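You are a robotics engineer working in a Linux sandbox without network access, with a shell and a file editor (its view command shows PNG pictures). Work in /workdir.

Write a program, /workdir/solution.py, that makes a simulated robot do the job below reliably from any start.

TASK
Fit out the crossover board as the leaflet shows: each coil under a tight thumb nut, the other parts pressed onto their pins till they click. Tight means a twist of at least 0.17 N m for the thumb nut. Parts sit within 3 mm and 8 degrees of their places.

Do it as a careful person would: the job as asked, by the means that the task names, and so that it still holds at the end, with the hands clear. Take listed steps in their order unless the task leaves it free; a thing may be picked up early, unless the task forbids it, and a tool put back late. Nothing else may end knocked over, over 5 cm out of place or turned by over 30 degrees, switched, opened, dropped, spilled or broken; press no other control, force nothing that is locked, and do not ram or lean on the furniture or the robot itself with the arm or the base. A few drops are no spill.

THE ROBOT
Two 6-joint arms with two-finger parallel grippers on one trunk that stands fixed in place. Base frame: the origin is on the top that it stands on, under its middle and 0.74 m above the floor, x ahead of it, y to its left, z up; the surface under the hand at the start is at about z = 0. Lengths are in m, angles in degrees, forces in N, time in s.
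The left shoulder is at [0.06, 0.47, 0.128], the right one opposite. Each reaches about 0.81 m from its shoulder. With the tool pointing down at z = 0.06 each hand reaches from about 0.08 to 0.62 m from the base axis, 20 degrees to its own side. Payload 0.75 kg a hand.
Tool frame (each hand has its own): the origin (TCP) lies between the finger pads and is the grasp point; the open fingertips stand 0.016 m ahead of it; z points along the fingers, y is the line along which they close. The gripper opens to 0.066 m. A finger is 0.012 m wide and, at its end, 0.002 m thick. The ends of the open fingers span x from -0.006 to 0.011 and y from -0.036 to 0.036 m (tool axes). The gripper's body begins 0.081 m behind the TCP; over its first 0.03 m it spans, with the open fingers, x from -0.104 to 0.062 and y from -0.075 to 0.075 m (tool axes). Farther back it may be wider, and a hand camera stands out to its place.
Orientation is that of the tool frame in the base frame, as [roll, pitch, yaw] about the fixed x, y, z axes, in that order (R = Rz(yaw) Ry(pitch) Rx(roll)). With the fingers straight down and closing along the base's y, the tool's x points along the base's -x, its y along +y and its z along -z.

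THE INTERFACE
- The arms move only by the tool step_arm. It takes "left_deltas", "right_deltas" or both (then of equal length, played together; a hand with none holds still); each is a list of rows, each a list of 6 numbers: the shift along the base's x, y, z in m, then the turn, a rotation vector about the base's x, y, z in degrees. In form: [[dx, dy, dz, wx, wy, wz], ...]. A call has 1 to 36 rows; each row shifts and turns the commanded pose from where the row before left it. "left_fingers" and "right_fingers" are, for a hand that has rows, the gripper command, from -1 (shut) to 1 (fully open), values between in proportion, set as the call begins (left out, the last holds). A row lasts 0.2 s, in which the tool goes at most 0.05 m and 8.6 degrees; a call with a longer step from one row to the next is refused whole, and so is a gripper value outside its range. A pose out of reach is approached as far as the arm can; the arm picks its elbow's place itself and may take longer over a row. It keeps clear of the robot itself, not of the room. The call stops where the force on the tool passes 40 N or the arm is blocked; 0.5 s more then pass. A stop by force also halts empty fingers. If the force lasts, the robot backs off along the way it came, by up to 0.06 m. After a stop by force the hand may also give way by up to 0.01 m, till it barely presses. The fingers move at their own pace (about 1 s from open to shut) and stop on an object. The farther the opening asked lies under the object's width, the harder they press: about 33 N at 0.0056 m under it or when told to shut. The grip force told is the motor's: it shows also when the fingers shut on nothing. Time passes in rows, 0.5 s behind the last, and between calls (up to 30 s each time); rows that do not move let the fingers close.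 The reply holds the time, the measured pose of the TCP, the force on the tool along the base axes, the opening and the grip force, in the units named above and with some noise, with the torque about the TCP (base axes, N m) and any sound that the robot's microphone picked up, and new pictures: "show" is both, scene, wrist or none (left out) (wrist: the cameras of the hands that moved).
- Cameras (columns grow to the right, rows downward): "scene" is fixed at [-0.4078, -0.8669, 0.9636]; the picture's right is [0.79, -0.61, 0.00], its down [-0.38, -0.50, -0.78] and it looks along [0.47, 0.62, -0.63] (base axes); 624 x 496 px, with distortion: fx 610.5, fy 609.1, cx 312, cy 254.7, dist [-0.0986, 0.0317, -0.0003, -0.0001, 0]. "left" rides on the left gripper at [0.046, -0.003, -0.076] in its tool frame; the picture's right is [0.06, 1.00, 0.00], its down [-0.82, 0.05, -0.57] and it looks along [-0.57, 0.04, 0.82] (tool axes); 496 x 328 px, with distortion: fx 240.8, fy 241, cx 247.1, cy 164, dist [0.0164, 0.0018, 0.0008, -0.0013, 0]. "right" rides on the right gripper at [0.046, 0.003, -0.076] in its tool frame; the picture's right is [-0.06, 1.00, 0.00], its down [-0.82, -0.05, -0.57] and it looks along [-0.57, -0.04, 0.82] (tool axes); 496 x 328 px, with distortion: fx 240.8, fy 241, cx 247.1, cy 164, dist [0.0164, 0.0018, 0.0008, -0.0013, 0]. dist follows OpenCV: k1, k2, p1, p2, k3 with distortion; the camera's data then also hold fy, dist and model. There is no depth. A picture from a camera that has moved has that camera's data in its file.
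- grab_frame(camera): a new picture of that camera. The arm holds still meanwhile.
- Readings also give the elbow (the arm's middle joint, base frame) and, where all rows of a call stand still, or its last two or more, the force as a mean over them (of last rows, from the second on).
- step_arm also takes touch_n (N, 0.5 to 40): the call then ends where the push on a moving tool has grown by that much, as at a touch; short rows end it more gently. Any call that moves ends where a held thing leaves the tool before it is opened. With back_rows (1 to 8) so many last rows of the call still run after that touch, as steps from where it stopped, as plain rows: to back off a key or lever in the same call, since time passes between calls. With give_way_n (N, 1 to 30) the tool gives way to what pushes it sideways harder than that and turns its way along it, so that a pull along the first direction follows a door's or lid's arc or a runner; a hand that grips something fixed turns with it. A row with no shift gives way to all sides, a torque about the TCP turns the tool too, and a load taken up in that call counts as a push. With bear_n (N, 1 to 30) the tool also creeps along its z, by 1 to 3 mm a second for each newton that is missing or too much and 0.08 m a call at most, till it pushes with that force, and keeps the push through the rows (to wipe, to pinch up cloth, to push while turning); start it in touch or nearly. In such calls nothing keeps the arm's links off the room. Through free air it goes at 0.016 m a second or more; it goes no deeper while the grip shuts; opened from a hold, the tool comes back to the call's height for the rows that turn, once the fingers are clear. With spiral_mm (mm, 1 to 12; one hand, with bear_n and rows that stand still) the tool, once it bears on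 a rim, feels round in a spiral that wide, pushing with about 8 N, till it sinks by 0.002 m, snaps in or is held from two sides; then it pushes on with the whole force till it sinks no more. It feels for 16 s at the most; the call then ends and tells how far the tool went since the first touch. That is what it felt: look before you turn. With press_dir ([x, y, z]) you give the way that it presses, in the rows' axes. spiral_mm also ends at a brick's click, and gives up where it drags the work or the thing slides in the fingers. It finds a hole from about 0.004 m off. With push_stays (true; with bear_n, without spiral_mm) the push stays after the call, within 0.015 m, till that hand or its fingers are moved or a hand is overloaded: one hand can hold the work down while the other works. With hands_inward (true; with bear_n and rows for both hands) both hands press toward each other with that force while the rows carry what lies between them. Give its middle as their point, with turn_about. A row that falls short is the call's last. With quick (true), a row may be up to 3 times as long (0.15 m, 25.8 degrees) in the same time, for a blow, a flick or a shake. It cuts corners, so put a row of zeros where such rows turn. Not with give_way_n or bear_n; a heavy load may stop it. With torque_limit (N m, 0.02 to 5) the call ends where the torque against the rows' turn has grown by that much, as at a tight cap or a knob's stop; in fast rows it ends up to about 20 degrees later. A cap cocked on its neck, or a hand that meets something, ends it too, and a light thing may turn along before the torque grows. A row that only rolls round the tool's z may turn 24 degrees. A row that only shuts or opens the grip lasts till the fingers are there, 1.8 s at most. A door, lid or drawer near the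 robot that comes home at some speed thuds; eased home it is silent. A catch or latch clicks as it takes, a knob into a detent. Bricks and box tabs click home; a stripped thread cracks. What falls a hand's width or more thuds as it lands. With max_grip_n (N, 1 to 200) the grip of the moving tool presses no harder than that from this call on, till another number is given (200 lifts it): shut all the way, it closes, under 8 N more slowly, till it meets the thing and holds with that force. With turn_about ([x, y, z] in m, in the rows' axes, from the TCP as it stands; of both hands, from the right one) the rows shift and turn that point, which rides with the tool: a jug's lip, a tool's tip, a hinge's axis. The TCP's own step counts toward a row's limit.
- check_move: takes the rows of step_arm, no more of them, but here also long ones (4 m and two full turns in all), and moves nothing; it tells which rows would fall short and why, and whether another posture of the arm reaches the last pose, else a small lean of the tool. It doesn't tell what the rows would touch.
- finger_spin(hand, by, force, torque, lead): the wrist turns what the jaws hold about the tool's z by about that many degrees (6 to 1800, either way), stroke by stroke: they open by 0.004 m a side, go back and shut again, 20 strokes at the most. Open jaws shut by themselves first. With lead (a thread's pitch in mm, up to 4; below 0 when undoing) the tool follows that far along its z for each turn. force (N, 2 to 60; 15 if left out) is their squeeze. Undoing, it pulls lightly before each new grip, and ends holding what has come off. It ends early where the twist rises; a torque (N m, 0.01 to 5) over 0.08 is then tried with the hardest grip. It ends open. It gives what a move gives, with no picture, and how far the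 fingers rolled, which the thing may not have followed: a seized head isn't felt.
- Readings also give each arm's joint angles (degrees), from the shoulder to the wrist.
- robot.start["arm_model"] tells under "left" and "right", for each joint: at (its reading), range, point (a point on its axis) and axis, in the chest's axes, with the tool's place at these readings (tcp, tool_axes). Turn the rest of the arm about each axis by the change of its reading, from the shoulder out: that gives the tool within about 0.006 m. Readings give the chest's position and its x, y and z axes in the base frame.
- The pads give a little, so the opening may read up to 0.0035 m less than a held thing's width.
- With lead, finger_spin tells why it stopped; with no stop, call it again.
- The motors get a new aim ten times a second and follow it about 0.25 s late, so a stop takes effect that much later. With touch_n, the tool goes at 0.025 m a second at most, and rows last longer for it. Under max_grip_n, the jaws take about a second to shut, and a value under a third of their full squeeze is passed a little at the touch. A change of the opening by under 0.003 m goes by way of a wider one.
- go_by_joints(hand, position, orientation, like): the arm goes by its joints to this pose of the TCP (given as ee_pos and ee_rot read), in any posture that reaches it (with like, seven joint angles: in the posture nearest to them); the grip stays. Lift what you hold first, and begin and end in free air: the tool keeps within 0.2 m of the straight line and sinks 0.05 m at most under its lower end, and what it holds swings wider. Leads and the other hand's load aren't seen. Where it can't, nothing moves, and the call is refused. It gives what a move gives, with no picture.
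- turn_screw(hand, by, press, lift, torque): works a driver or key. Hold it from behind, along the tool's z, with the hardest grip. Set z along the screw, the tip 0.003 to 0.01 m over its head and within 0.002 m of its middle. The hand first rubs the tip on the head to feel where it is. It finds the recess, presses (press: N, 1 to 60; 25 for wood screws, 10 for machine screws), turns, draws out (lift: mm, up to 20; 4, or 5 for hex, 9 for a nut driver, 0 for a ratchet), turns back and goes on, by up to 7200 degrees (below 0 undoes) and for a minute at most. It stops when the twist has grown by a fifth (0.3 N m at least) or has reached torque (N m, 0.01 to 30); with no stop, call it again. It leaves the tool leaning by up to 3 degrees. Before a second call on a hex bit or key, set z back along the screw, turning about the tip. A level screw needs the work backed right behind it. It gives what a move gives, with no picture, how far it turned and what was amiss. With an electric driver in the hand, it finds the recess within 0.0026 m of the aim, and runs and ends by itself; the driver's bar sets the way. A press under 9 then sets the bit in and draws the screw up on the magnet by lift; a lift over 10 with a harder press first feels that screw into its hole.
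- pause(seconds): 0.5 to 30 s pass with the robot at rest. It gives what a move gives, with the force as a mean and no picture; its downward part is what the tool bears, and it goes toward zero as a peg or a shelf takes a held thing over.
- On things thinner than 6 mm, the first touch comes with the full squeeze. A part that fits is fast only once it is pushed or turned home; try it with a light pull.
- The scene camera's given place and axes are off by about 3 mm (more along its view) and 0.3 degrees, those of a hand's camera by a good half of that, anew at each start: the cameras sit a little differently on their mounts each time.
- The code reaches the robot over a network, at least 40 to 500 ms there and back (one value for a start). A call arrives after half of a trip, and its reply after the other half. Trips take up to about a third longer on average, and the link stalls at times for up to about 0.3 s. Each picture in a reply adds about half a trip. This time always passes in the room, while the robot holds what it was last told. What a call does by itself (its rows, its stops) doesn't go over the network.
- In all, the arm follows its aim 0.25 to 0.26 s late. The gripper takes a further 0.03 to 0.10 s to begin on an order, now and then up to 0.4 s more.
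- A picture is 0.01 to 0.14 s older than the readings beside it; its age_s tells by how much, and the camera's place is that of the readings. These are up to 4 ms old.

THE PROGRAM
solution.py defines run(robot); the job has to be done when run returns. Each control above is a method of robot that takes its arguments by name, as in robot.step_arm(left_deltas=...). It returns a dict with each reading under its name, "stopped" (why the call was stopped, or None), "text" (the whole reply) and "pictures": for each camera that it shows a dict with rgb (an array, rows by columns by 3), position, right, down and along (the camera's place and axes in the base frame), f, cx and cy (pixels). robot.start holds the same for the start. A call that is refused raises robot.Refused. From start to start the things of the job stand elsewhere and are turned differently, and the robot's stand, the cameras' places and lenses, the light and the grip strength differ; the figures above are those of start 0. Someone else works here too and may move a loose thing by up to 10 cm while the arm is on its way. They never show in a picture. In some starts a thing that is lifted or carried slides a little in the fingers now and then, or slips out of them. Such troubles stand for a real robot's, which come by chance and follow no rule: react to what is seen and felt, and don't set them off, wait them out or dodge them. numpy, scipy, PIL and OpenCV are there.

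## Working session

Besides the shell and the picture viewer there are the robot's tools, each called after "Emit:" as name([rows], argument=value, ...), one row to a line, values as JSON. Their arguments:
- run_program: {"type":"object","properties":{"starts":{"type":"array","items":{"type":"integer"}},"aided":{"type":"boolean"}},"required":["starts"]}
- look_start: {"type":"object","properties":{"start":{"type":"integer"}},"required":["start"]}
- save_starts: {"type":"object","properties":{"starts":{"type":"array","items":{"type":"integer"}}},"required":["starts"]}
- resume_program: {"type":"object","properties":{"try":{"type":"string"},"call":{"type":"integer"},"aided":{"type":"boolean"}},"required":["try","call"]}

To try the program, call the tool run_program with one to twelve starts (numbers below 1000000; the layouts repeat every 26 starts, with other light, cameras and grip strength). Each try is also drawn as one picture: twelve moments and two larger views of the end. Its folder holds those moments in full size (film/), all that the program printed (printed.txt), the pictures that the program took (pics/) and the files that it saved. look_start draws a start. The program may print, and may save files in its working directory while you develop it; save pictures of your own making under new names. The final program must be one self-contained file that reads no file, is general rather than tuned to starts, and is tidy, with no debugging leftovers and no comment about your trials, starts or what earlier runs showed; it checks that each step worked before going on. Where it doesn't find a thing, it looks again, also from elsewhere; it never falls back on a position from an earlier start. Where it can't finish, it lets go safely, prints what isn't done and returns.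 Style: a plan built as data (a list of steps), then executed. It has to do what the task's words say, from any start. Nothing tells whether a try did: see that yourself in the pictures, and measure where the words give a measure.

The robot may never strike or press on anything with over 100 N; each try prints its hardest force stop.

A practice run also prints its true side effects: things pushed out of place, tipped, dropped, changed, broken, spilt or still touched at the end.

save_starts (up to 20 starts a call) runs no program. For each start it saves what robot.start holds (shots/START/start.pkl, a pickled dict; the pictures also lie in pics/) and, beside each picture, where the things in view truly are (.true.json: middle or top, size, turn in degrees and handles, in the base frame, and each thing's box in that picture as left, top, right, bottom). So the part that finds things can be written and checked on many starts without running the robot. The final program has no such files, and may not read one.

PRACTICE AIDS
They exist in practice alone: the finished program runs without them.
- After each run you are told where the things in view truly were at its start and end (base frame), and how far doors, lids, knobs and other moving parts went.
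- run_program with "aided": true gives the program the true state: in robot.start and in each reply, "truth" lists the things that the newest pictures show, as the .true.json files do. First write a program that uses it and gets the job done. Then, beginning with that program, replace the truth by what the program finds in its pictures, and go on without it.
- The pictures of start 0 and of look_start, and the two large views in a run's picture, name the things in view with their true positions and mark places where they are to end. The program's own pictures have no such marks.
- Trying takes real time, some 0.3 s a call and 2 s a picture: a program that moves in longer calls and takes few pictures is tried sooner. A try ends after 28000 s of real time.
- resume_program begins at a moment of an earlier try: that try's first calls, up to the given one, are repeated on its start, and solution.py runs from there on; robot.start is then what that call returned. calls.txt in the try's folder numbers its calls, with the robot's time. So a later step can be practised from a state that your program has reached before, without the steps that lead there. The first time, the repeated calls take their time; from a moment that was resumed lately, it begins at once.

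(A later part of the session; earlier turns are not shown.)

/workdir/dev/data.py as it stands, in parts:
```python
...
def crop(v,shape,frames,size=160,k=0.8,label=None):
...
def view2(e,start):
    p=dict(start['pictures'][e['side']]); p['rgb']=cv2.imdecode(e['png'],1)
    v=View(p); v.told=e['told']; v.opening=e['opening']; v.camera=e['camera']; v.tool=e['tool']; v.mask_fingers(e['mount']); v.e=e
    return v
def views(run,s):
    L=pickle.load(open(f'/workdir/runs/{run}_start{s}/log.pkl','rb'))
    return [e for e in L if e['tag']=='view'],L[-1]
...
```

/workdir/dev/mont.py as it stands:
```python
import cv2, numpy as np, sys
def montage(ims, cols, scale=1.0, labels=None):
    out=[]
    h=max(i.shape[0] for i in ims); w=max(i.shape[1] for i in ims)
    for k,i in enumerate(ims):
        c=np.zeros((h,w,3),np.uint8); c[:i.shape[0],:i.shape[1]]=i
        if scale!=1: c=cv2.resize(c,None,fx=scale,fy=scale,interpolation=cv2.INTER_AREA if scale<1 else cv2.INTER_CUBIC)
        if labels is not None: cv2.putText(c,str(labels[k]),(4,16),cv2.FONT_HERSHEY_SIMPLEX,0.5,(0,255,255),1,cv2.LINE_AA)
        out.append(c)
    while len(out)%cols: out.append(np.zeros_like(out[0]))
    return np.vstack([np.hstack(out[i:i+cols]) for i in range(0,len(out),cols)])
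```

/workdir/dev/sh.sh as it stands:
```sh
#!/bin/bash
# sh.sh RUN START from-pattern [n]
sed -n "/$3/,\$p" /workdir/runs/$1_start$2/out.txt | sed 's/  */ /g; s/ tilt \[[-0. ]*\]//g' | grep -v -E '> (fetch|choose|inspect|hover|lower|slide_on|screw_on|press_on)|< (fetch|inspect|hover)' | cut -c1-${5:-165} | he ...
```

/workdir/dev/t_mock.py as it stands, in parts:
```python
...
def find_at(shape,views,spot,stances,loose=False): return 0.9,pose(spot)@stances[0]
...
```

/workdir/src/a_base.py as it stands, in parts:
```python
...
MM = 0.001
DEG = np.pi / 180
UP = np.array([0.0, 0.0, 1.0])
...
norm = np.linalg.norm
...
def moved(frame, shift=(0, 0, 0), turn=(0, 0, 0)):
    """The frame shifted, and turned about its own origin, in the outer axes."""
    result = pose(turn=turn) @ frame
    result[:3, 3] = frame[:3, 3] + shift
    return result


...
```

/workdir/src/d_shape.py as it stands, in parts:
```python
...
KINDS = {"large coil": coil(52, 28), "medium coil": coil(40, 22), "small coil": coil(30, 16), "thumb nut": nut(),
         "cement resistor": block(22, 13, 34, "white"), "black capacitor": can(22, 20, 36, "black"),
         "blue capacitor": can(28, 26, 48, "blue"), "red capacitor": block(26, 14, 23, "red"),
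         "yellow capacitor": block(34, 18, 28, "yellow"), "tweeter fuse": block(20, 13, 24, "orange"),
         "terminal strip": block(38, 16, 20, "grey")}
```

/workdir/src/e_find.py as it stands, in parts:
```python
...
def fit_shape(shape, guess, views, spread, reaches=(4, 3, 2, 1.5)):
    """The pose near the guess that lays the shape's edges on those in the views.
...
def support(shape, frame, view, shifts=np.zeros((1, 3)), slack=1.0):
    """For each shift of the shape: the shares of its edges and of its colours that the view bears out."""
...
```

View /workdir/v/a.png

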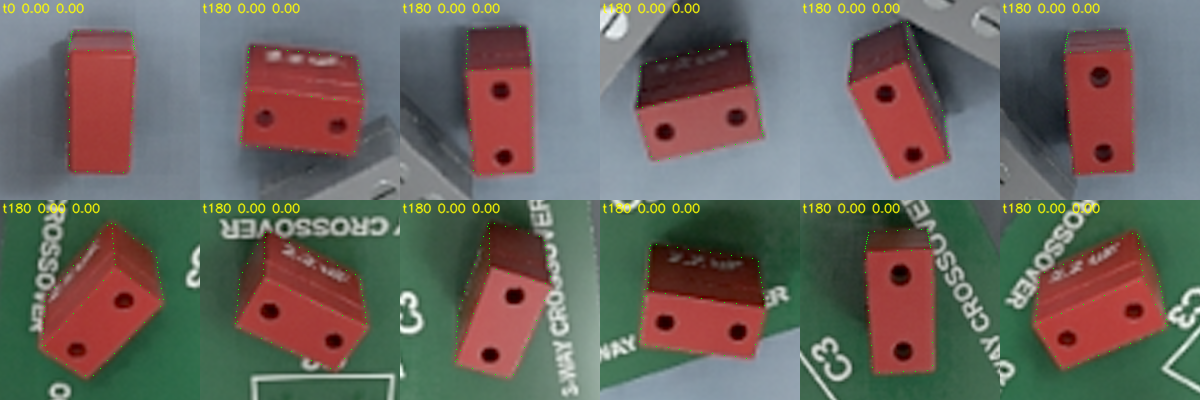

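```bash
cd /workdir/dev; cat drops.py t_fall.py; cd ..; F='grep -v  -E " look | [0-9]+\. [lr] |settle|print|feel_in|release|^ *[0-9.]* ! (fetch|press_on|hover|slide_on)|attempt"'; for s in 20 22 27; do echo == $s; dev/sh.sh 021 $s "DROP" 2000 150 | eval $F | grep -v "leave_on\|> recover\|tighten\|pull_tight" | head -70; done
```

```text
from data import *
def drops(run='020',starts=range(14,20)):
    out=[]
    for s in starts:
        E,end=views(run,s); group=[]
        for i,e in enumerate(E):
            if 'search_near' in e['by']:
                if not group or group[-1]['close'] or group[-1]['last']!=i-1: group.append(dict(s=s,end=end,far=[],close=[],t=None))
                group[-1]['far'].append(e); group[-1]['last']=i
            elif 'close' in e: group[-1]['close'].append(e); group[-1]['t']=e['close'][1]
        out+=[g for g in group if g['t']]
    return out
def zoom(v,c,size,px=150,k=0.8):
    depth=(c-v.camera[:3,3])@v.camera[:3,2]; half=v.lens[0,0]/depth*size*k
    p=v.project(c); z=px/2/half; up=v.project(c+0.01*UP)-p; a=np.degrees(np.arctan2(up[0],-up[1]))
    M=cv2.getRotationMatrix2D(tuple(p.tolist()),a,z); M[:,2]+=px/2-p
    im=cv2.warpAffine(v.rgb,M,(px,px),flags=cv2.INTER_CUBIC)
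    return np.ascontiguousarray((np.clip(im/255,0,1)**0.7*255).astype(np.uint8)[...,::-1]),M
from drops import *
G=drops(); out={}
for i in range(int(sys.argv[1]),len(G),2):
    g=G[i]; t=g['t']; kind=KINDS[t['name']]; V=[view2(e,g['end']['start']) for e in g['close']]
    job=Job(fake(g['s'])); job.bench.set_board(g['end']['B'])
    c=np.array(t['centre'])
    spot=c*(1,1,0); spot[2]=job.bench.level(spot)
    f=find_fallen(kind,V,spot)
    if f is None: print(i,t['name'],'NONE',len(V)); continue
    tilt=np.degrees(np.arccos(np.clip(f[2,2],-1,1))); m=transform(f,kind.size[2]/2*UP)
    if abs(tilt-t['tilt'])>10: print(i,t['name'],len(V),'tilt %.0f/%d'%(tilt,t['tilt']),np.round((m-c)*1000),flush=True)
    out[i]=f
pickle.dump(out,open(f'/tmp/fall{sys.argv[1]}.pkl','wb'))
== 20
 207.1 DROP blue capacitor [268.5 -86.9 119. ]
 207.1 ! set_down dropped
 207.1 ! fetch dropped
 207.1 ! press_on dropped
 211.0 > lose blue capacitor@[ 265.8 -202.4 -0.4] yaw 82.6 [267.5 -87.3 117.9]
 233.8 found blue capacitor@[76.6 9.8 14.1] yaw 150.5 tilt [ 49.8 -28.2]
 233.8 > examine blue capacitor@[76.6 9.8 14.1] yaw 150.5 tilt [ 49.8 -28.2]
 269.9 find_fallen 3 [76.2 8.7 14. ] yaw -3.8 tilt [ 49.8 -28.3] tumbles 1
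 269.9 TRUTH [0.089, -0.002, 0.014] 61.0 91
 269.9 move right cost 18.5 lean -35 w26 relay [265.8 48.8 22. ] yaw 119.6 cpu 2.7
 294.7 find_at 0.93 [75.9 8.8 13.9] yaw 136.3 tilt [ 50. -28.] moved [-0.4 0.1 -0.1]
 294.7 > grip G(right w26 c7.4) blue capacitor@[75.9 8.8 13.9] yaw 136.3 tilt [ 50. -28.]
 306.2 > set_down right [265.8 48.8 22. ] yaw 119.6
 323.5 > examine blue capacitor@[265.3 48.6 22. ] yaw 119.6
 363.9 find_fallen 4 [266.3 47.8 22. ] yaw 29.2 tumbles 0
 363.9 TRUTH [0.258, 0.049, 0.046] -151.0 0
 363.9 move left cost 0.2 lean 0 w26 last cpu 0.2
 376.1 find_at 0.99 [266. 48. 22.1] yaw 30.0 moved [-0.4 0.2 0.1]
 376.1 > grip G(left w26 c0.0) blue capacitor@[266. 48. 22.1] yaw 30.0
 419.2 find_at 0.99 [308.2 163.7 22.1] yaw 92.5 moved [-0.4 0.2 0.1]
 419.2 RESULT press on the blue capacitor at C1 True
 419.2 move left cost 0.2 lean 0 w20 last cpu 0.1
 425.8 find_at 0.99 [190.7 -6.7 -0.5] yaw 8.1 moved [ 0.5 -0.3 -0. ]
 425.8 > grip G(left w20 c0.0) black capacitor@[190.7 -6.7 -0.5] yaw 8.1
 440.8 DROP black capacitor [239.5 40.1 119.1]
 440.8 ! press_on dropped
 442.8 > lose black capacitor@[190.7 -6.7 -0.5] yaw 8.1 [237.1 40.7 119.3]
 465.0 found black capacitor@[125.1 46. 10.6] yaw -168.4 tilt [56.1 11.5]
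 470.6 > examine black capacitor@[125.1 46. 10.6] yaw -168.4 tilt [56.1 11.5]
 500.1 find_fallen 4 [125.5 45.6 11. ] yaw 152.5 tilt [56.1 11.6] tumbles 1
 500.1 TRUTH [0.135, 0.05, 0.011] -78.0 92
 500.1 move left cost 19.1 lean -35 w20 relay [265.8 48.8 22. ] yaw -0.4 cpu 3.4
 513.4 find_at 0.97 [125.3 45.2 10.9] yaw 178.3 tilt [56.1 11.7] moved [-0.3 -0.4 -0.1]
 513.4 > grip G(left w20 c8.3) black capacitor@[125.3 45.2 10.9] yaw 178.3 tilt [56.1 11.7]
 523.7 ! grip the fingers did not get hold of it
 523.7 ! fetch the fingers did not get hold of it
 523.7 ! press_on the fingers did not get hold of it
 529.3 > examine black capacitor@[125.3 45.2 10.9] yaw 178.3 tilt [56.1 11.7]
 564.5 find_fallen 4 None
 564.5 > survey
 657.0 found black capacitor@[164.6 -20.4 11.4] yaw -172.0 tilt [56.7 8. ]
 657.0 > examine black capacitor@[164.6 -20.4 11.4] yaw -172.0 tilt [56.7 8. ]
 716.4 find_fallen 4 [164. -19.3 11. ] yaw -176.8 tilt [56.8 7.2] tumbles 1
 716.4 TRUTH [0.174, -0.016, 0.011] -83.0 92
 716.4 move right cost 19.7 lean -35 w20 relay [265.8 48.8 22. ] yaw 119.6 cpu 1.9
 732.9 find_at 0.97 [163.7 -19.3 10.9] yaw 11.1 tilt [56.8 7.3] moved [-0.3 0. -0.1]
 732.9 > grip G(right w20 c9.1) black capacitor@[163.7 -19.3 10.9] yaw 11.1 tilt [56.8 7.3]
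 745.6 > set_down right [265.8 48.8 22. ] yaw 119.6
 762.2 > examine black capacitor@[266.2 48.6 22. ] yaw 119.6
 800.0 find_fallen 4 [266.9 47.7 22. ] yaw 27.9 tumbles 0
 800.0 TRUTH [0.259, 0.049, 0.04] 30.0 0
 800.0 move left cost 0.2 lean 0 w20 last cpu 0.3
 813.0 find_at 0.94 [266.8 48.2 22. ] yaw 30.6 moved [-0.1 0.5 -0. ]
 813.0 > grip G(left w20 c0.0) black capacitor@[266.8 48.2 22. ] yaw 30.6
 855.5 find_at 0.96 [308.1 110.8 22.1] yaw 92.8 moved [-0.2 0.3 0.1]
 855.5 RESULT press on the black capacitor at C2 True
 855.5 move right cost 19.9 lean 15 w34 relay [265.8 48.8 22. ] yaw 149.6 cpu 1.5
 867.0 find_at 0.98 [489.9 -24.5 -0. ] yaw 101.0 moved [-0.1 2.2 -0.1]
 867.0 > grip G(right w34 c10.0) yellow capacitor@[489.9 -24.5 -0. ] yaw 101.0
 876.5 > set_down right [265.8 48.8 22. ] yaw 149.6
 883.8 DROP yellow capacitor [330.1 27.2 119.9]
 883.8 ! set_down dropped
 883.8 ! fetch dropped
 883.8 ! press_on dropped
 887.6 > lose yellow capacitor@[489.9 -24.5 -0. ] yaw 101.0 [329.5 26.3 117.4]
 922.2 found yellow capacitor@[330.5 26.2 21.6] yaw 135.7
 922.2 > examine yellow capacitor@[330.5 26.2 21.6] yaw 135.7
 951.3 find_fallen 4 [330.8 26.1 22. ] yaw 135.4 tumbles 0
 951.3 TRUTH [0.323, 0.028, 0.036] -44.0 0
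 951.3 move left cost 0.3 lean 0 w18 last cpu 0.1
== 22
 206.8 DROP cement resistor [405.6 -83.4 115.7]
 206.8 ! press_on dropped
 210.7 > lose cement resistor@[ 458.8 -165.7 0.5] yaw 40.6 [404.9 -83.3 114.7]
 234.7 found cement resistor@[ 347.4 -169.6 6.1] yaw 136.0 tilt [39.8 41.2]
 234.7 > examine cement resistor@[ 347.4 -169.6 6.1] yaw 136.0 tilt [39.8 41.2]
 273.1 find_fallen 4 [ 347.8 -169. 6.3] yaw 136.2 tilt [39.7 41.3] tumbles 1
 273.1 TRUTH [0.356, -0.155, 0.007] -43.0 90
 273.1 move right cost 28.8 lean -35 w22 relay [ 184.9 -132.6 0. ] yaw -150.4 cpu 17.2
 301.2 find_at 1.00 [ 347.9 -169.2 6.3] yaw 136.9 tilt [39.2 41.8] moved [ 0.1 -0.2 0.1]
 301.2 > grip G(right w22 c16.5) cement resistor@[ 347.9 -169.2 6.3] yaw 136.9 tilt [39.2 41.8]
 310.1 > set_down right [ 184.9 -132.6 0. ] yaw -150.4
 327.6 > examine cement resistor@[ 184.9 -132.3 0. ] yaw -150.4
 358.0 find_fallen 4 [ 185. -134.1 0. ] yaw 30.1 tumbles 0
 358.0 TRUTH [0.181, -0.133, 0.017] 30.0 0
 358.0 move right cost 0.4 lean 0 w13 last cpu 0.1
 369.0 find_at 0.98 [ 184. -134. 0.1] yaw 29.9 moved [-0.9 0.1 0.1]
 369.0 > grip G(right w13 c0.2) cement resistor@[ 184. -134. 0.1] yaw 29.9
 398.9 find_at 0.95 [366. -32.9 22.1] yaw 87.3 moved [-0.4 -0. 0.1]
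 398.9 RESULT press on the cement resistor at R1 True
 398.9 move right cost 12.1 lean -0 w20 relay [262.9 47.9 22. ] yaw 29.6 cpu 2.0
 405.9 find_at 0.95 [ 389.3 -277.9 -0. ] yaw 42.8 moved [ 0.5 0.1 -0. ]
 405.9 > grip G(right w20 c0.1) black capacitor@[ 389.3 -277.9 -0. ] yaw 42.8
 415.5 > set_down right [262.9 47.9 22. ] yaw 29.6
 424.3 DROP black capacitor [ 354.5 -177.4 120. ]
 424.3 ! set_down dropped
 424.3 ! fetch dropped
 424.3 ! press_on dropped
 428.2 > lose black capacitor@[ 389.3 -277.9 -0. ] yaw 42.8 [ 354.1 -177.7 119.1]
 452.3 found black capacitor@[ 241.6 -138.8 10.6] yaw 152.9 tilt [ 51. -26.1]
 452.3 > examine black capacitor@[ 241.6 -138.8 10.6] yaw 152.9 tilt [ 51. -26.1]
 484.9 find_fallen 4 [ 242.7 -138.7 11. ] yaw 68.1 tilt [ 50.4 -27.2] tumbles 1
 484.9 TRUTH [0.255, -0.145, 0.011] 152.0 92
 484.9 move right cost 17.9 lean -35 w20 relay [262.9 47.9 22. ] yaw 29.6 cpu 5.6
 511.5 find_at 0.91 [ 242.5 -137.9 10.9] yaw -93.3 tilt [ 50.6 -26.8] moved [-0.2 0.8 -0.1]
 511.5 > grip G(right w20 c7.3) black capacitor@[ 242.5 -137.9 10.9] yaw -93.3 tilt [ 50.6 -26.8]
 522.5 > set_down right [262.9 47.9 22. ] yaw 29.6
 541.1 > examine black capacitor@[264.8 48.2 22. ] yaw 29.6
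 578.3 find_fallen 4 [262.9 48.1 22. ] yaw 39.7 tumbles 0
 578.3 TRUTH [0.258, 0.05, 0.04] 40.0 0
 578.3 move left cost 0.3 lean 0 w20 last cpu 0.2
 589.1 find_at 0.92 [263.2 48.1 22. ] yaw 39.5 moved [ 0.3 -0.1 -0. ]
 589.1 > grip G(left w20 c0.1) black capacitor@[263.2 48.1 22. ] yaw 39.5
 636.3 find_at 0.98 [305.4 109.7 22.1] yaw 90.4 moved [-0. 0.1 0.1]
 636.3 RESULT press on the black capacitor at C2 True
 636.3 move right cost 12.6 lean 0 w26 relay [262.9 47.9 22. ] yaw 29.6 cpu 1.7
 647.4 find_at 0.99 [ 323.1 -210.4 -0.3] yaw 48.6 moved [0.3 0.4 0. ]
 647.4 > grip G(right w26 c0.0) blue capacitor@[ 323.1 -210.4 -0.3] yaw 48.6
 657.4 > set_down right [262.9 47.9 22. ] yaw 29.6
 664.4 DROP blue capacitor [277.6 -2.8 118. ]
 664.4 ! set_down dropped
 664.4 ! fetch dropped
 664.4 ! press_on dropped
 668.3 > lose blue capacitor@[ 323.1 -210.4 -0.3] yaw 48.6 [276.9 -3. 117.5]
 691.8 found blue capacitor@[194.3 18. 13.7] yaw -17.9 tilt [-54.5 17.6]
 691.8 > examine blue capacitor@[194.3 18. 13.7] yaw -17.9 tilt [-54.5 17.6]
 738.6 find_fallen 4 [195.5 17.4 14. ] yaw -51.6 tilt [-54.7 17.1] tumbles 1
 738.6 TRUTH [0.168, 0.026, 0.014] 73.0 91
 738.6 move left cost 58.3 lean 0 w26 relay [250.8 27.3 36. ] yaw -154.6 tilt [29. 49.4] cpu 2.8
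 753.2 find_at 0.91 [195.6 17.5 13.8] yaw -173.4 tilt [-54.7 17.1] moved [ 0.1 0.2 -0.2]
 753.2 > grip G(left w26 c40.3) blue capacitor@[195.6 17.5 13.8] yaw -173.4 tilt [-54.7 17.1]
 762.8 > set_down left [250.8 27.3 36. ] yaw -154.6 tilt [29. 49.4]
 778.0 > examine blue capacitor@[251.7 26.2 36. ] yaw -154.6 tilt [29. 49.4]
 802.0 find_fallen 4 [250.8 25. 36. ] yaw 56.9 tilt [28.9 49.5] tumbles 1
 802.0 TRUTH [0.257, 0.047, 0.036] -30.0 91
 802.0 move left cost 18.6 lean -35 w26 relay [262.9 47.9 22. ] yaw 29.6 cpu 3.3
 814.7 find_at 0.93 [250.8 24.3 36. ] yaw 104.9 tilt [29.2 49.3] moved [-0.1 -0.6 -0. ]
 814.7 > grip G(left w26 c7.5) blue capacitor@[250.8 24.3 36. ] yaw 104.9 tilt [29.2 49.3]
 824.3 > set_down left [262.9 47.9 22. ] yaw 29.6
 841.2 > examine blue capacitor@[264.4 49. 22. ] yaw 29.6
 869.5 find_fallen 4 [262.3 47.5 22. ] yaw 29.3 tumbles 0
== 27
 184.9 DROP medium coil [358.1 61.9 118. ]
 184.9 ! slide_on dropped
 186.7 > lose medium coil@[339.5 291.3 -0.5] yaw -2.7 [356.7 62.3 117.2]
 207.8 found medium coil@[365. 73.8 21.7] yaw -2.9
 210.8 > examine medium coil@[365. 73.8 21.7] yaw -2.9
 237.8 find_fallen 4 [364.9 73.7 22. ] yaw -98.3 tumbles 0
 237.8 TRUTH [0.368, 0.072, 0.033] -81.0 0
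 237.8 move left cost 0.1 lean 0 w40 last cpu 0.3
 245.9 find_at 0.98 [364.5 73.7 21.9] yaw -99.6 moved [-0.4 0. -0.1]
 245.9 > grip G(left w40 c0.0) medium coil@[364.5 73.7 21.9] yaw -99.6
 271.9 find_at 0.94 [357.6 34.1 22.1] yaw -89.2 moved [-1.1 0.8 0.1]
 271.9 RESULT slide on the medium coil at L2 True
 271.9 move left cost 10.4 lean -0 w30 relay [254.7 1.1 22. ] yaw 7.6 cpu 1.6
 278.2 find_at 1.00 [207.9 214.8 -0.3] yaw -2.3 moved [ 0.1 -0.1 -0. ]
 278.2 > grip G(left w30 c0.1) small coil@[207.9 214.8 -0.3] yaw -2.3
 286.2 > set_down left [254.7 1.1 22. ] yaw 7.6
 294.1 DROP small coil [223.8 142.7 119. ]
 294.1 ! set_down dropped
 294.1 ! fetch dropped
 294.1 ! slide_on dropped
 295.9 > lose small coil@[207.9 214.8 -0.3] yaw -2.3 [221.8 143.6 118. ]
 322.2 > survey
 404.8 > survey
 492.7 found small coil@[316. 171.8 0.1] yaw 1.3
 492.7 > examine small coil@[316. 171.8 0.1] yaw 1.3
 519.1 find_fallen 4 None
 519.1 ! fetch it was not found
 519.1 ! slide_on it was not found
 519.1 RESULT slide on the small coil at L3 False
 519.1 > give_up
 523.1 > withdraw None
 530.7 move left cost 0.3 lean -0 w25 last cpu 1.1
 535.7 find_at 1.00 [470.8 289.4 0.5] yaw 0.8 moved [ 0.3 0.1 -0. ]
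 535.7 > grip G(left w25 c0.3) thumb nut@[470.8 289.4 0.5] yaw 0.8
 549.1 DROP thumb nut [415.1 161.9 119. ]
 549.1 ! slide_on dropped
 550.9 > lose thumb nut@[470.8 289.4 0.5] yaw 0.8 [414. 161.5 118.6]
 570.4 found thumb nut@[536.7 214.4 0.1] yaw 7.7
 577.2 > examine thumb nut@[536.7 214.4 0.1] yaw 7.7
 616.2 find_fallen 3 [536.1 214.4 11.8] yaw 133.4 tumbles 2
 616.2 TRUTH [0.54, 0.213, 0.007] -165.0 180
 616.2 move left cost 91.1 lean 55 w25 relay [451.6 158.2 12.3] yaw 120.1 tilt [49.6 28.7] cpu 48.5
 651.0 find_at 0.94 [537.5 211.5 11.8] yaw 134.3 moved [ 1.4 -3. 0. ]
 651.0 > grip G(left w25 c58.7) thumb nut@[537.5 211.5 11.8] yaw 134.3
 662.7 > set_down left [451.6 158.2 12.3] yaw 120.1 tilt [49.6 28.7]
 681.0 > examine thumb nut@[451.5 158.2 12.3] yaw 120.1 tilt [49.6 28.7]
 699.9 find_fallen 4 [449.2 157.4 12.3] yaw 175.2 tilt [49.4 29. ] tumbles 1
 699.9 TRUTH [0.458, 0.159, 0.013] 120.0 90
 699.9 move left cost 58.0 lean 0 w25 relay [251.8 6.3 34.4] yaw 84.8 tilt [ 28.7 -49.6] cpu 3.8
 711.6 find_at 0.89 [449.6 157. 12.4] yaw 32.4 tilt [49. 29.7] moved [ 0.4 -0.5 0. ]
 711.6 > grip G(left w25 c40.4) thumb nut@[449.6 157. 12.4] yaw 32.4 tilt [49. 29.7]
 723.1 > set_down left [251.8 6.3 34.4] yaw 84.8 tilt [ 28.7 -49.6]
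 737.3 > examine thumb nut@[252. 6.2 34.4] yaw 84.8 tilt [ 28.7 -49.6]
 759.9 find_fallen 4 [250.7 6.7 34.4] yaw 131.6 tilt [ 29.4 -49.2] tumbles 1
 759.9 TRUTH [0.257, 0.0, 0.034] 29.0 90
 759.9 move right cost 26.0 lean 55 w25 relay [254.7 1.1 22. ] yaw -29.9 cpu 3.8
 779.3 find_at 0.67 [251.2 6.1 34.3] yaw -60.6 tilt [ 28.4 -49.7] moved [ 0.5 -0.6 -0.1]
 779.3 > grip G(right w25 c11.7) thumb nut@[251.2 6.1 34.3] yaw -60.6 tilt [ 28.4 -49.7]
 790.5 > set_down right [254.7 1.1 22. ] yaw -29.9
 806.6 > examine thumb nut@[256.7 2.7 22. ] yaw -29.9
 840.0 find_fallen 4 [256.7 1.4 22. ] yaw 114.2 tumbles 0
 840.0 TRUTH [0.26, 0.0, 0.029] -105.0 0
 840.0 move left cost 1.3 lean 0 w25 last cpu 0.3
 847.6 find_at 1.00 [256.9 1.1 22. ] yaw 115.7 moved [ 0.2 -0.3 -0. ]
 847.6 > grip G(left w25 c1.2) thumb nut@[256.9 1.1 22. ] yaw 115.7
 872.7 find_at 1.00 [358.9 33.3 50. ] yaw 154.8 moved [0.2 0. 0. ]
 872.7 RESULT slide on the thumb nut at L2 True
1038.1 move left cost 13.0 lean -0 w25 relay [254.7 1.1 22. ] yaw -37.4 cpu 2.1
1045.8 find_at 1.00 [383.5 216. 0.4] yaw -5.8 moved [ 0.5 -0.2 -0. ]
1045.8 > grip G(left w25 c0.5) thumb nut@[383.5 216. 0.4] yaw -5.8
```

```bash
cd /workdir; dev/sh.sh 021 20 "513.4 .*grip" 14 150; dev/sh.sh 021 20 "732.9 .*grip" 14 150; dev/sh.sh 021 27 "779.3 .*grip" 22 150
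```

```text
 513.4 > grip G(left w20 c8.3) black capacitor@[125.3 45.2 10.9] yaw 178.3 tilt [56.1 11.7]
 516.7 172. l 10 o31 [154.7 51.8 42.9] t [-32.2 -6.4] h11.8 F -3.4 5.9 -2.8 Tz 0.12 w31.1 0.1 
 516.7 settle [-0.2 -0.4 0.9 -0.4 -0. -0. ] -> [-0.2 -0.4 0.9 -0.4 -0. -0. ] 0
 519.3 173. l 9 [154.8 52.3 22. ] t [-32.1 -6.7] h11.6 F -1.1 1.2 -1.6 Tz 0.17 w31.1 0.0 
 521.0 174. l 5 [155. 51.2 22.7] t [-32.1 -6.8] h11.6 F -0.8 2.5 -0.5 Tz 0.07 w31.1 0.0 
 521.0 settle [-0.3 -1. 0.4 0.1 0.1 0.3] -> [-0.5 0.1 -0.2 0.2 0.1 0.2] 1
 522.4 175. l 1 o0 [155.1 51. 22.8] t [-32.1 -6.8] h11.7 F -1.0 2.3 -2.1 Tz 0.11 w0.0 25.2 
 523.7 176. l 1 o31 [155.1 51. 22.9] t [-32.1 -6.8] h11.7 F 1.0 -1.3 -1.9 Tz 0.05 w30.8 0.1 
 523.7 ! grip the fingers did not get hold of it
 523.7 ! fetch the fingers did not get hold of it
 523.7 ! press_on the fingers did not get hold of it
 523.7 > recover
 527.3 177. l 14 [155.5 51.3 117.2] t [-32. -6.9] h11.7 F 1.6 -2.5 -1.2 Tz -0.03 w30.8 0.2 
 529.3 178. r 6 [ 279.9 -399.2 185.4] t [ 0.5 -0.2] h0.2 F -2.0 -0.2 0.2 Tz 0.02 w35.5 0.2 
 732.9 > grip G(right w20 c9.1) black capacitor@[163.7 -19.3 10.9] yaw 11.1 tilt [56.8 7.3]
 736.1 246. r 9 o31 [191.9 -15.4 42.3] t [-32.6 -4.6] h7.7 F -2.9 -4.7 -2.6 Tz -0.01 w30.4 0.0 
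 736.1 settle [ 1.5 -0.1 1.5 0.3 -0. -0.4] -> [ 1.5 -0.1 1.5 0.3 -0. -0.4] 0
 738.5 247. r 8 [192.9 -14.5 23.8] t [-32.7 -4.2] h7.4 F -4.2 -7.0 -1.8 Tz -0.14 w30.4 0.1 
 740.2 248. r 5 [193.2 -14.2 23.7] t [-32.5 -4.1] h7.4 F 4.7 7.3 -1.0 Tz 0.11 w30.4 0.0 
 742.1 249. r 5 [192.9 -15. 22.9] t [-32.6 -4.3] h7.4 F -3.1 -6.1 -1.9 Tz -0.11 w30.4 0.0 
 742.1 settle [ 0.5 -1. -1.3 -0. -0.1 -0.2] -> [ 0.5 -0.5 -0.4 0.1 -0. -0.1] 2
 743.2 250. r 1 o0 [193. -14.8 23.1] t [-32.6 -4.3] h7.4 F -4.4 -6.8 -0.6 Tz -0.12 w18.5 33.4 
 745.6 251. r 8 [193.4 -14.1 52.3] t [-32.6 -4.2] h7.4 F 1.1 2.2 -1.2 Tz -0.12 w18.4 33.1 
 745.6 > set_down right [265.8 48.8 22. ] yaw 119.6
 753.1 252. r 31 [272.3 37.5 74.4] t [-23.1 40.6] h119.7 F -0.4 0.6 -1.3 Tz -0.16 w18.4 33.0 
 753.1 253. look 89
 753.1 print 187 [-0.4 1.5 0.7 0.2 -0.2 -0.1]
 755.7 254. r 7 [270.9 35.9 58.8] t [-23.4 40.5] h119.8 F -3.6 -2.9 -1.3 Tz -0.22 w18.4 33.1 
 779.3 > grip G(right w25 c11.7) thumb nut@[251.2 6.1 34.3] yaw -60.6 tilt [ 28.4 -49.7]
 783.3 311. r 14 [261.9 -9.9 80. ] t [-23.3 40.7] h120.0 F 5.7 5.1 -1.7 Tz 0.28 w66.0 0.0 
 785.1 312. r 6 o36 [259.6 -9.1 63.9] t [-23.3 40.8] h119.7 F -1.4 -1.7 -1.0 Tz -0.14 w35.8 0.2 
 785.1 settle [ 0.2 0.2 0.5 -0.1 -0.1 0. ] -> [ 0.2 0.2 0.5 -0.1 -0.1 0. ] 0
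 787.3 313. r 8 [260.3 -9. 44.9] t [-23.3 40.6] h119.8 F -0.7 -0.1 -1.1 Tz -0.15 w35.8 0.0 
 787.3 settle [-0.5 0.1 -0.4 0.2 -0. -0. ] -> [-0.5 0.1 -0.4 0.2 -0. -0. ] 0
 788.3 314. r 1 o0 [260.3 -9. 45. ] t [-23.3 40.7] h119.8 F 3.0 3.2 0.1 Tz 0.25 w23.4 32.1 
 790.5 315. r 8 [259.5 -9.9 72.7] t [-23.5 40.4] h120.0 F -4.7 -3.4 -3.5 Tz -0.09 w23.4 31.7 
 790.5 > set_down right [254.7 1.1 22. ] yaw -29.9
 798.5 316. r 35 [263.3 -4.2 64.5] t [-28.4 16.1] h-29.7 F 3.5 5.3 0.3 Tz 0.15 w23.4 32.0 
 798.5 317. look 116
 798.5 print 159 [-0.4 -0.5 0. -0.1 0.2 -0.2]
 800.6 318. r 7 [265.5 -2.3 46.2] t [-28.5 16.1] h-29.7 F 2.6 5.0 -1.6 Tz 0.07 w23.4 32.3 
 802.4 319. r 6 [266.1 -2.8 41.8] t [-28.9 17.1] h-30.2 F 2.5 1.0 3.7 Tz 0.14 w23.4 32.1 
 802.4 > release right
 804.0 320. r 5 o34 [266.4 -3. 41.8] t [-28.7 16.8] h-30.0 F -5.2 -6.5 -2.3 Tz -0.14 w34.4 0.1 
 806.6 321. r 10 [267.7 -3.1 116.2] t [-28.9 17. ] h-30.2 F -0.2 -0.7 -1.4 Tz -0.02 w34.4 0.1 
 806.6 > examine thumb nut@[256.7 2.7 22. ] yaw -29.9
 810.7 322. r 17 [ 277.5 -397.2 161.9] t [-0.2 0.2] h0.0 F -1.2 -0.6 -0.2 Tz -0.03 w34.4 0.1 
 819.3 323. l 36 o66 [285.3 93.5 129.6] t [-3.9 1.4] h-154.3 F -5.1 9.9 -2.5 Tz 0.05 w66.0 0.1 
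 823.4 324. l 18 o66 [288.9 -16.8 115.7] t [-4.5 2.9] h147.5 F 1.0 -1.5 -0.3 Tz -0.04 w66.0 0.1 
 823.4 325. look 117
```

```bash
cd /workdir/dev; cat > insp.py <<'E'
from data import *
def inspections():
    out=[]
    for d in sorted(glob.glob('/workdir/runs/019_*')+glob.glob('/workdir/runs/02[0-9]_*')):
        run,s=os.path.basename(d).split('_start')
        try: V,E=views(run,int(s))
        except Exception: continue
        for i,e in enumerate(V):
            if 'inspect' in e['by'] and 'lose' not in e['by'] and 'search_near' not in e['by'] and 'leave_on' not in e['by'] and e['parts']:
                n,f,p=min(e['parts'],key=lambda p:norm((p[1]-e['tool'])[:2,3]))
                if norm((f-e['tool'])[:2,3])<0.02 and f[2,2]>0.99 and not p: out.append((run,s,i,n,f,e,E['start']))
    return out
E
cat > t_insp.py <<'E'
from insp import *
I=inspections(); print(len(I)); out=[]
spread=np.r_[np.array([4,4,0.3])*MM,np.array([0.01,0.01,8])*DEG]
for run,s,i,n,f0,e,st in I[int(sys.argv[1])::2]:
    v=view2(e,st); k=KINDS[n]
    stances=[moved(f0,-f0[:3,3],y*DEG*UP) for y in ((0,-12,12) if k.period else (0,))]
    sc,f=find_at(k.shape,[v],f0[:3,3],stances)
    if f is None or sc<0.6: continue
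    C=[(sc,f)]
    if sc<0.95:
      for r,a in product((2.5,5),np.arange(8)*45*DEG):
        g=fit_shape(k.shape,moved(f,(r*MM*np.cos(a),r*MM*np.sin(a),0)),[v],spread,(3,2,1.5)); ed,c=support(k.shape,g,v); C.append(((ed*(0.3+0.7*c))[0],g))
    b=max(C,key=lambda c:c[0]); d=norm((b[1]-f)[:2,3])*1000
    far=[c for c in C if norm((c[1]-b[1])[:2,3])>1.5*MM]; second=max([c[0] for c in far],default=0)
    if d>0.8 or b[0]-second<0.06: print(run,s,i,n,'%.2f -> %.2f d %.1f second %.2f'%(sc,b[0],d,second),flush=True)
E
export OMP_NUM_THREADS=1; (timeout 560 python3 t_insp.py 0 > /tmp/i0.txt & timeout 560 python3 t_insp.py 1 > /tmp/i1.txt; wait); cat /tmp/i0.txt /tmp/i1.txt
```

```text
513
019 0 78 red capacitor 0.89 -> 0.90 d 0.6 second 0.88
019 0 89 terminal strip 0.83 -> 0.85 d 3.0 second 0.84
019 0 96 terminal strip 0.87 -> 0.88 d 0.3 second 0.87
019 1 158 black capacitor 0.94 -> 0.95 d 0.7 second 0.91
019 1 190 terminal strip 0.83 -> 0.84 d 1.6 second 0.83
019 3 298 terminal strip 0.87 -> 0.88 d 0.2 second 0.85
019 4 33 medium coil 0.95 -> 0.96 d 0.2 second 0.91
019 4 95 terminal strip 0.85 -> 0.85 d 0.0 second 0.85
019 4 103 terminal strip 0.86 -> 0.87 d 0.5 second 0.85
019 5 83 terminal strip 0.94 -> 0.98 d 0.3 second 0.96
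019 6 54 black capacitor 0.88 -> 0.92 d 1.0 second 0.88
019 6 72 yellow capacitor 0.93 -> 0.93 d 0.0 second 0.89
019 6 78 terminal strip 0.89 -> 0.89 d 0.0 second 0.86
019 7 58 black capacitor 0.94 -> 0.97 d 0.7 second 0.95
019 7 87 terminal strip 0.86 -> 0.91 d 2.8 second 0.89
020 11 37 cement resistor 0.88 -> 0.90 d 0.9 second 0.90
020 11 60 terminal strip 0.84 -> 0.85 d 0.3 second 0.80
020 12 69 terminal strip 0.81 -> 0.81 d 0.1 second 0.79
020 13 61 terminal strip 0.91 -> 0.91 d 0.9 second 0.86
020 14 83 cement resistor 0.94 -> 0.96 d 0.1 second 0.93
020 14 137 terminal strip 0.82 -> 0.84 d 3.2 second 0.82
020 15 75 black capacitor 0.91 -> 0.96 d 1.3 second 0.85
020 17 129 black capacitor 0.95 -> 0.99 d 2.5 second 0.95
020 18 62 terminal strip 0.87 -> 0.90 d 2.7 second 0.87
020 8 61 terminal strip 0.89 -> 0.89 d 0.0 second 0.85
020 8 66 terminal strip 0.86 -> 0.89 d 3.0 second 0.86
020 9 62 terminal strip 0.84 -> 0.85 d 0.2 second 0.80
021 1 58 black capacitor 0.86 -> 0.93 d 0.8 second 0.91
021 1 70 red capacitor 0.95 -> 0.95 d 0.3 second 0.93
021 1 76 tweeter fuse 0.93 -> 0.94 d 0.3 second 0.88
021 15 54 black capacitor 0.94 -> 0.97 d 1.2 second 0.85
021 15 77 terminal strip 0.90 -> 0.90 d 2.7 second 0.90
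021 16 81 terminal strip 0.81 -> 0.82 d 0.2 second 0.81
021 20 94 black capacitor 0.94 -> 0.94 d 0.0 second 0.88
021 22 63 black capacitor 0.92 -> 0.94 d 0.8 second 0.83
021 23 133 terminal strip 0.69 -> 0.77 d 2.4 second 0.73
021 3 55 cement resistor 0.82 -> 0.82 d 0.1 second 0.82
021 3 65 black capacitor 0.94 -> 0.96 d 1.2 second 0.95
021 3 88 terminal strip 0.79 -> 0.88 d 3.2 second 0.80
021 4 33 medium coil 0.94 -> 0.95 d 0.2 second 0.91
021 7 99 terminal strip 0.86 -> 0.86 d 0.1 second 0.85
513
019 0 69 black capacitor 0.91 -> 0.94 d 1.6 second 0.91
019 0 93 terminal strip 0.89 -> 0.89 d 0.0 second 0.84
019 1 148 black capacitor 0.88 -> 0.92 d 1.2 second 0.90
019 1 154 black capacitor 0.94 -> 0.95 d 0.1 second 0.94
019 1 162 black capacitor 0.94 -> 0.94 d 0.6 second 0.91
019 1 186 terminal strip 0.87 -> 0.87 d 0.0 second 0.87
019 2 82 terminal strip 0.90 -> 0.91 d 0.0 second 0.87
019 3 304 terminal strip 0.90 -> 0.91 d 0.1 second 0.87
019 4 55 black capacitor 0.90 -> 0.97 d 1.0 second 0.92
019 4 91 terminal strip 0.86 -> 0.86 d 0.3 second 0.85
019 4 99 terminal strip 0.84 -> 0.87 d 2.9 second 0.85
019 5 81 terminal strip 0.91 -> 0.92 d 0.1 second 0.86
019 6 81 terminal strip 0.84 -> 0.84 d 0.0 second 0.83
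019 7 85 terminal strip 0.85 -> 0.86 d 3.2 second 0.85
020 10 39 cement resistor 0.73 -> 0.77 d 4.0 second 0.74
020 10 44 black capacitor 0.95 -> 0.96 d 0.9 second 0.86
020 10 62 terminal strip 0.89 -> 0.91 d 0.3 second 0.88
020 10 67 terminal strip 0.88 -> 0.88 d 0.0 second 0.87
020 14 44 terminal strip 0.84 -> 0.84 d 0.0 second 0.80
020 17 102 terminal strip 0.85 -> 0.86 d 2.5 second 0.85
020 18 39 black capacitor 0.94 -> 0.97 d 0.9 second 0.94
020 9 42 black capacitor 0.92 -> 0.94 d 1.4 second 0.90
020 9 65 terminal strip 0.88 -> 0.89 d 0.3 second 0.85
021 1 79 terminal strip 0.85 -> 0.85 d 0.0 second 0.83
021 1 84 terminal strip 0.86 -> 0.86 d 2.9 second 0.86
021 15 75 terminal strip 0.86 -> 0.86 d 0.0 second 0.83
021 16 60 black capacitor 0.95 -> 0.95 d 0.4 second 0.90
021 16 78 terminal strip 0.80 -> 0.82 d 1.7 second 0.80
021 3 94 terminal strip 0.89 -> 0.89 d 0.2 second 0.87
021 7 78 black capacitor 0.94 -> 0.96 d 0.9 second 0.81
021 7 101 terminal strip 0.91 -> 0.93 d 0.3 second 0.88
```

```bash
cd /workdir/dev; cat t_peck.py | head -20; python3 t_peck.py 021 1 3 4 7 15 16 19; cat > t_tmp.py <<'E'
from insp import *
I={(r,s,i):x for r,s,i,*x in inspections()}
spread=np.r_[np.array([4,4,0.3])*MM,np.array([0.01,0.01,8])*DEG]; ims=[]
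for key in [('019','0',89),('019','7',87),('020','14',137),('020','18',62),('020','8',66),('021','3',88),('021','1',84),('020','10',39)]:
    n,f0,e,st=I[key]; v=view2(e,st); k=KINDS[n]
    sc,f=find_at(k.shape,[v],f0[:3,3],[moved(f0,-f0[:3,3],y*DEG*UP) for y in (0,-12,12)]); C=[]
    for r,a in product((2.5,5),np.arange(8)*45*DEG):
        g=fit_shape(k.shape,moved(f,(r*MM*np.cos(a),r*MM*np.sin(a),0)),[v],spread,(3,2,1.5)); ed,c=support(k.shape,g,v); C.append(((ed*(0.3+0.7*c))[0],g))
    b=max(C,key=lambda c:c[0]); ims.append(crop(v,k.shape,[f,b[1]],330,0.8))
cv2.imwrite('/workdir/v/a.png',np.vstack([np.hstack(ims[:4]),np.hstack(ims[4:])]))
E
OMP_NUM_THREADS=1 python3 t_tmp.py
```

```text
import sys,re
run=sys.argv[1]
for s in sys.argv[2:]:
    out=[];inf=False
    for l in open(f'/workdir/runs/{run}_start{s}/out.txt'):
        m=re.search(r"> (press_on|slide_on) Step.*place='(\w+)'",l)
        if m: out.append(' '+m.group(2)+':'); last=None
        m=re.search(r"> feel_in \w+ \[(.*?)\]",l)
        if m: inf=True; out.append('|'); gz=float(m.group(1).split()[2]); n=0
        if '< feel_in' in l: inf=False
        if inf and ' settle ' in l: n=1; continue
        m=re.search(r"\d+\. \w \d+ (\{.*?\})? *(o\d+)? *\[(.*?)\]",l)
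        if m and inf and n==1: out.append('%.0f'%(float(m.group(3).split()[2])-gz)+('*' if 'snap' in l else ' ')); n=0
        if m and 'bear_n' in l: out.append('b'+re.search(r"'bear_n': (\d+)",l).group(1)+('*' if 'snap' in l else ' '))
    print(s,''.join(out))
1 |0 |-2 |-1 |1 |-1 |-0 |0*|1*|6 6 |1 b8*|6 6 |0*|4*|0*|0*|0*|5 5 5 5 5 5 0 b8*
3 |-0 |-1 |0 |-2 |0 |-2 |0*|6 6 5 6 6 6 6 6 6 6 5 6 5 6 6 6 |-0*|6 6 |-0*|6 6 |-0*|1*|1*|-0*|0*|1*
4 |-0 |-1 |-3 |-0 |0 |1 |2*|1*|6 6 |0*|7 7 |0*|8 2*|0*|0*|1*|0*
7 |2 |-1 |-1 |-2 |-2 |-2 |2*|1 b8*|6 6 |0*|7 6 |0*|0*|0*|1*|0*|2*
15 |-1 |-1 |-2 |-0 |-1 |7 6 -1 |1 b8*|-0*|6 6 |6 1 b8*|6 6 |0*|1*|1*|0*|-0*|1 b8*
16 |-2 |-2 |-2 |-2 |-3 |0 |1*|0*|0*|6 6 |0*|7 1*|6 1*|0*|3*|1*
19 |-1 |-1 |-1 |-0 |-1 |-2 |2*
```

View /workdir/v/a.png

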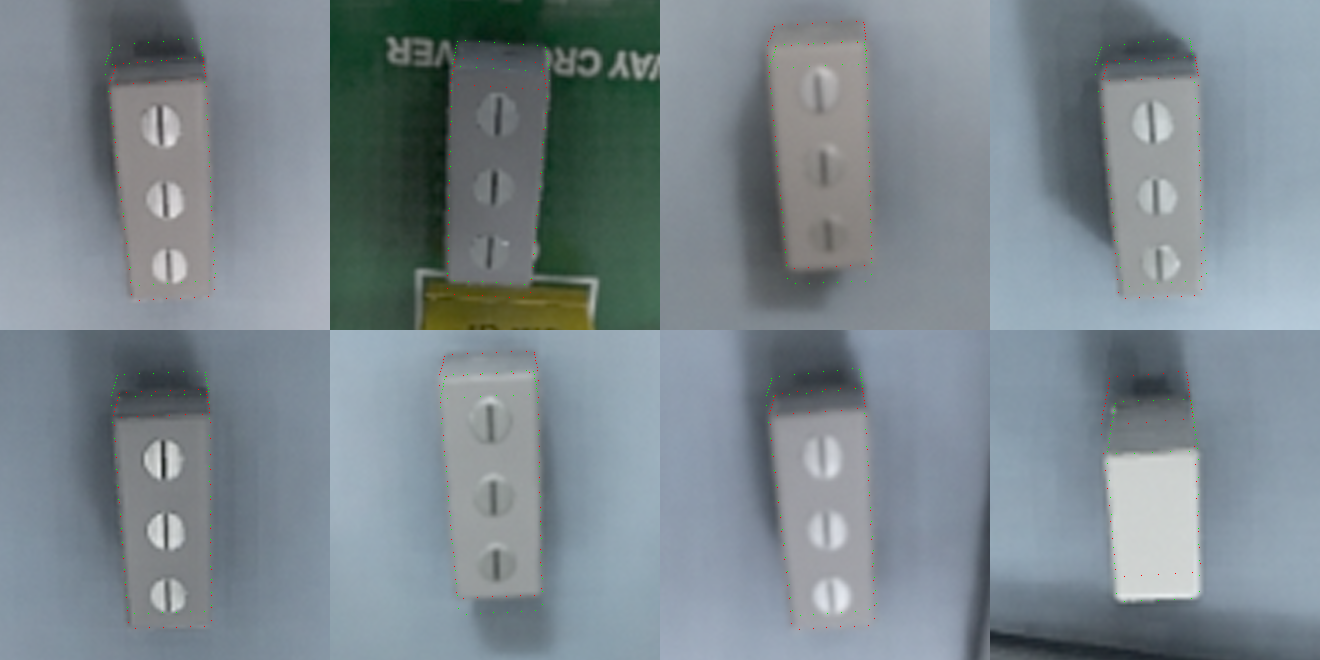

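```bash
cd /workdir/dev; cat > t_min.py <<'E'
from insp import *
I=inspections(); out=[]
spread=np.r_[np.array([4,4,0.3])*MM,np.array([0.01,0.01,8])*DEG]
for run,s,i,n,f0,e,st in I[int(sys.argv[1])::2]:
    k=KINDS[n]
    if not k.period: continue
    v=view2(e,st)
    sc,f=find_at(k.shape,[v],f0[:3,3],[moved(f0,-f0[:3,3],y*DEG*UP) for y in (0,-12,12)])
    if f is None or sc<0.6: continue
    C=[(sc,f)]; ax=f[:3,0]; ay=f[:3,1]
    for d in [a*ax for a in (-5,-3,-1.5,1.5,3,5)]+[a*ay for a in (-4,-2,2,4)]:
        g=fit_shape(k.shape,moved(f,d*MM),[v],spread,(3,2,1.5)); ed,c=support(k.shape,g,v); C.append(((ed*(0.3+0.7*c))[0],g))
    M=[]
    for c in sorted(C,key=lambda c:-c[0]):
        if c[0]>0.6 and all(norm((c[1]-m[1])[:2,3])>1.5*MM for m in M): M.append(c)
    out.append(((run,s,i),n,f0,f,M))
pickle.dump(out,open(f'/tmp/min{sys.argv[1]}.pkl','wb'))
E
export OMP_NUM_THREADS=1; (timeout 560 python3 t_min.py 0 & timeout 560 python3 t_min.py 1; wait); ls -la /tmp/min*.pkl
```

```text
-rw-r--r-- 1 agent agent 168441 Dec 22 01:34 /tmp/min0.pkl
-rw-r--r-- 1 agent agent 154864 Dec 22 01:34 /tmp/min1.pkl
```

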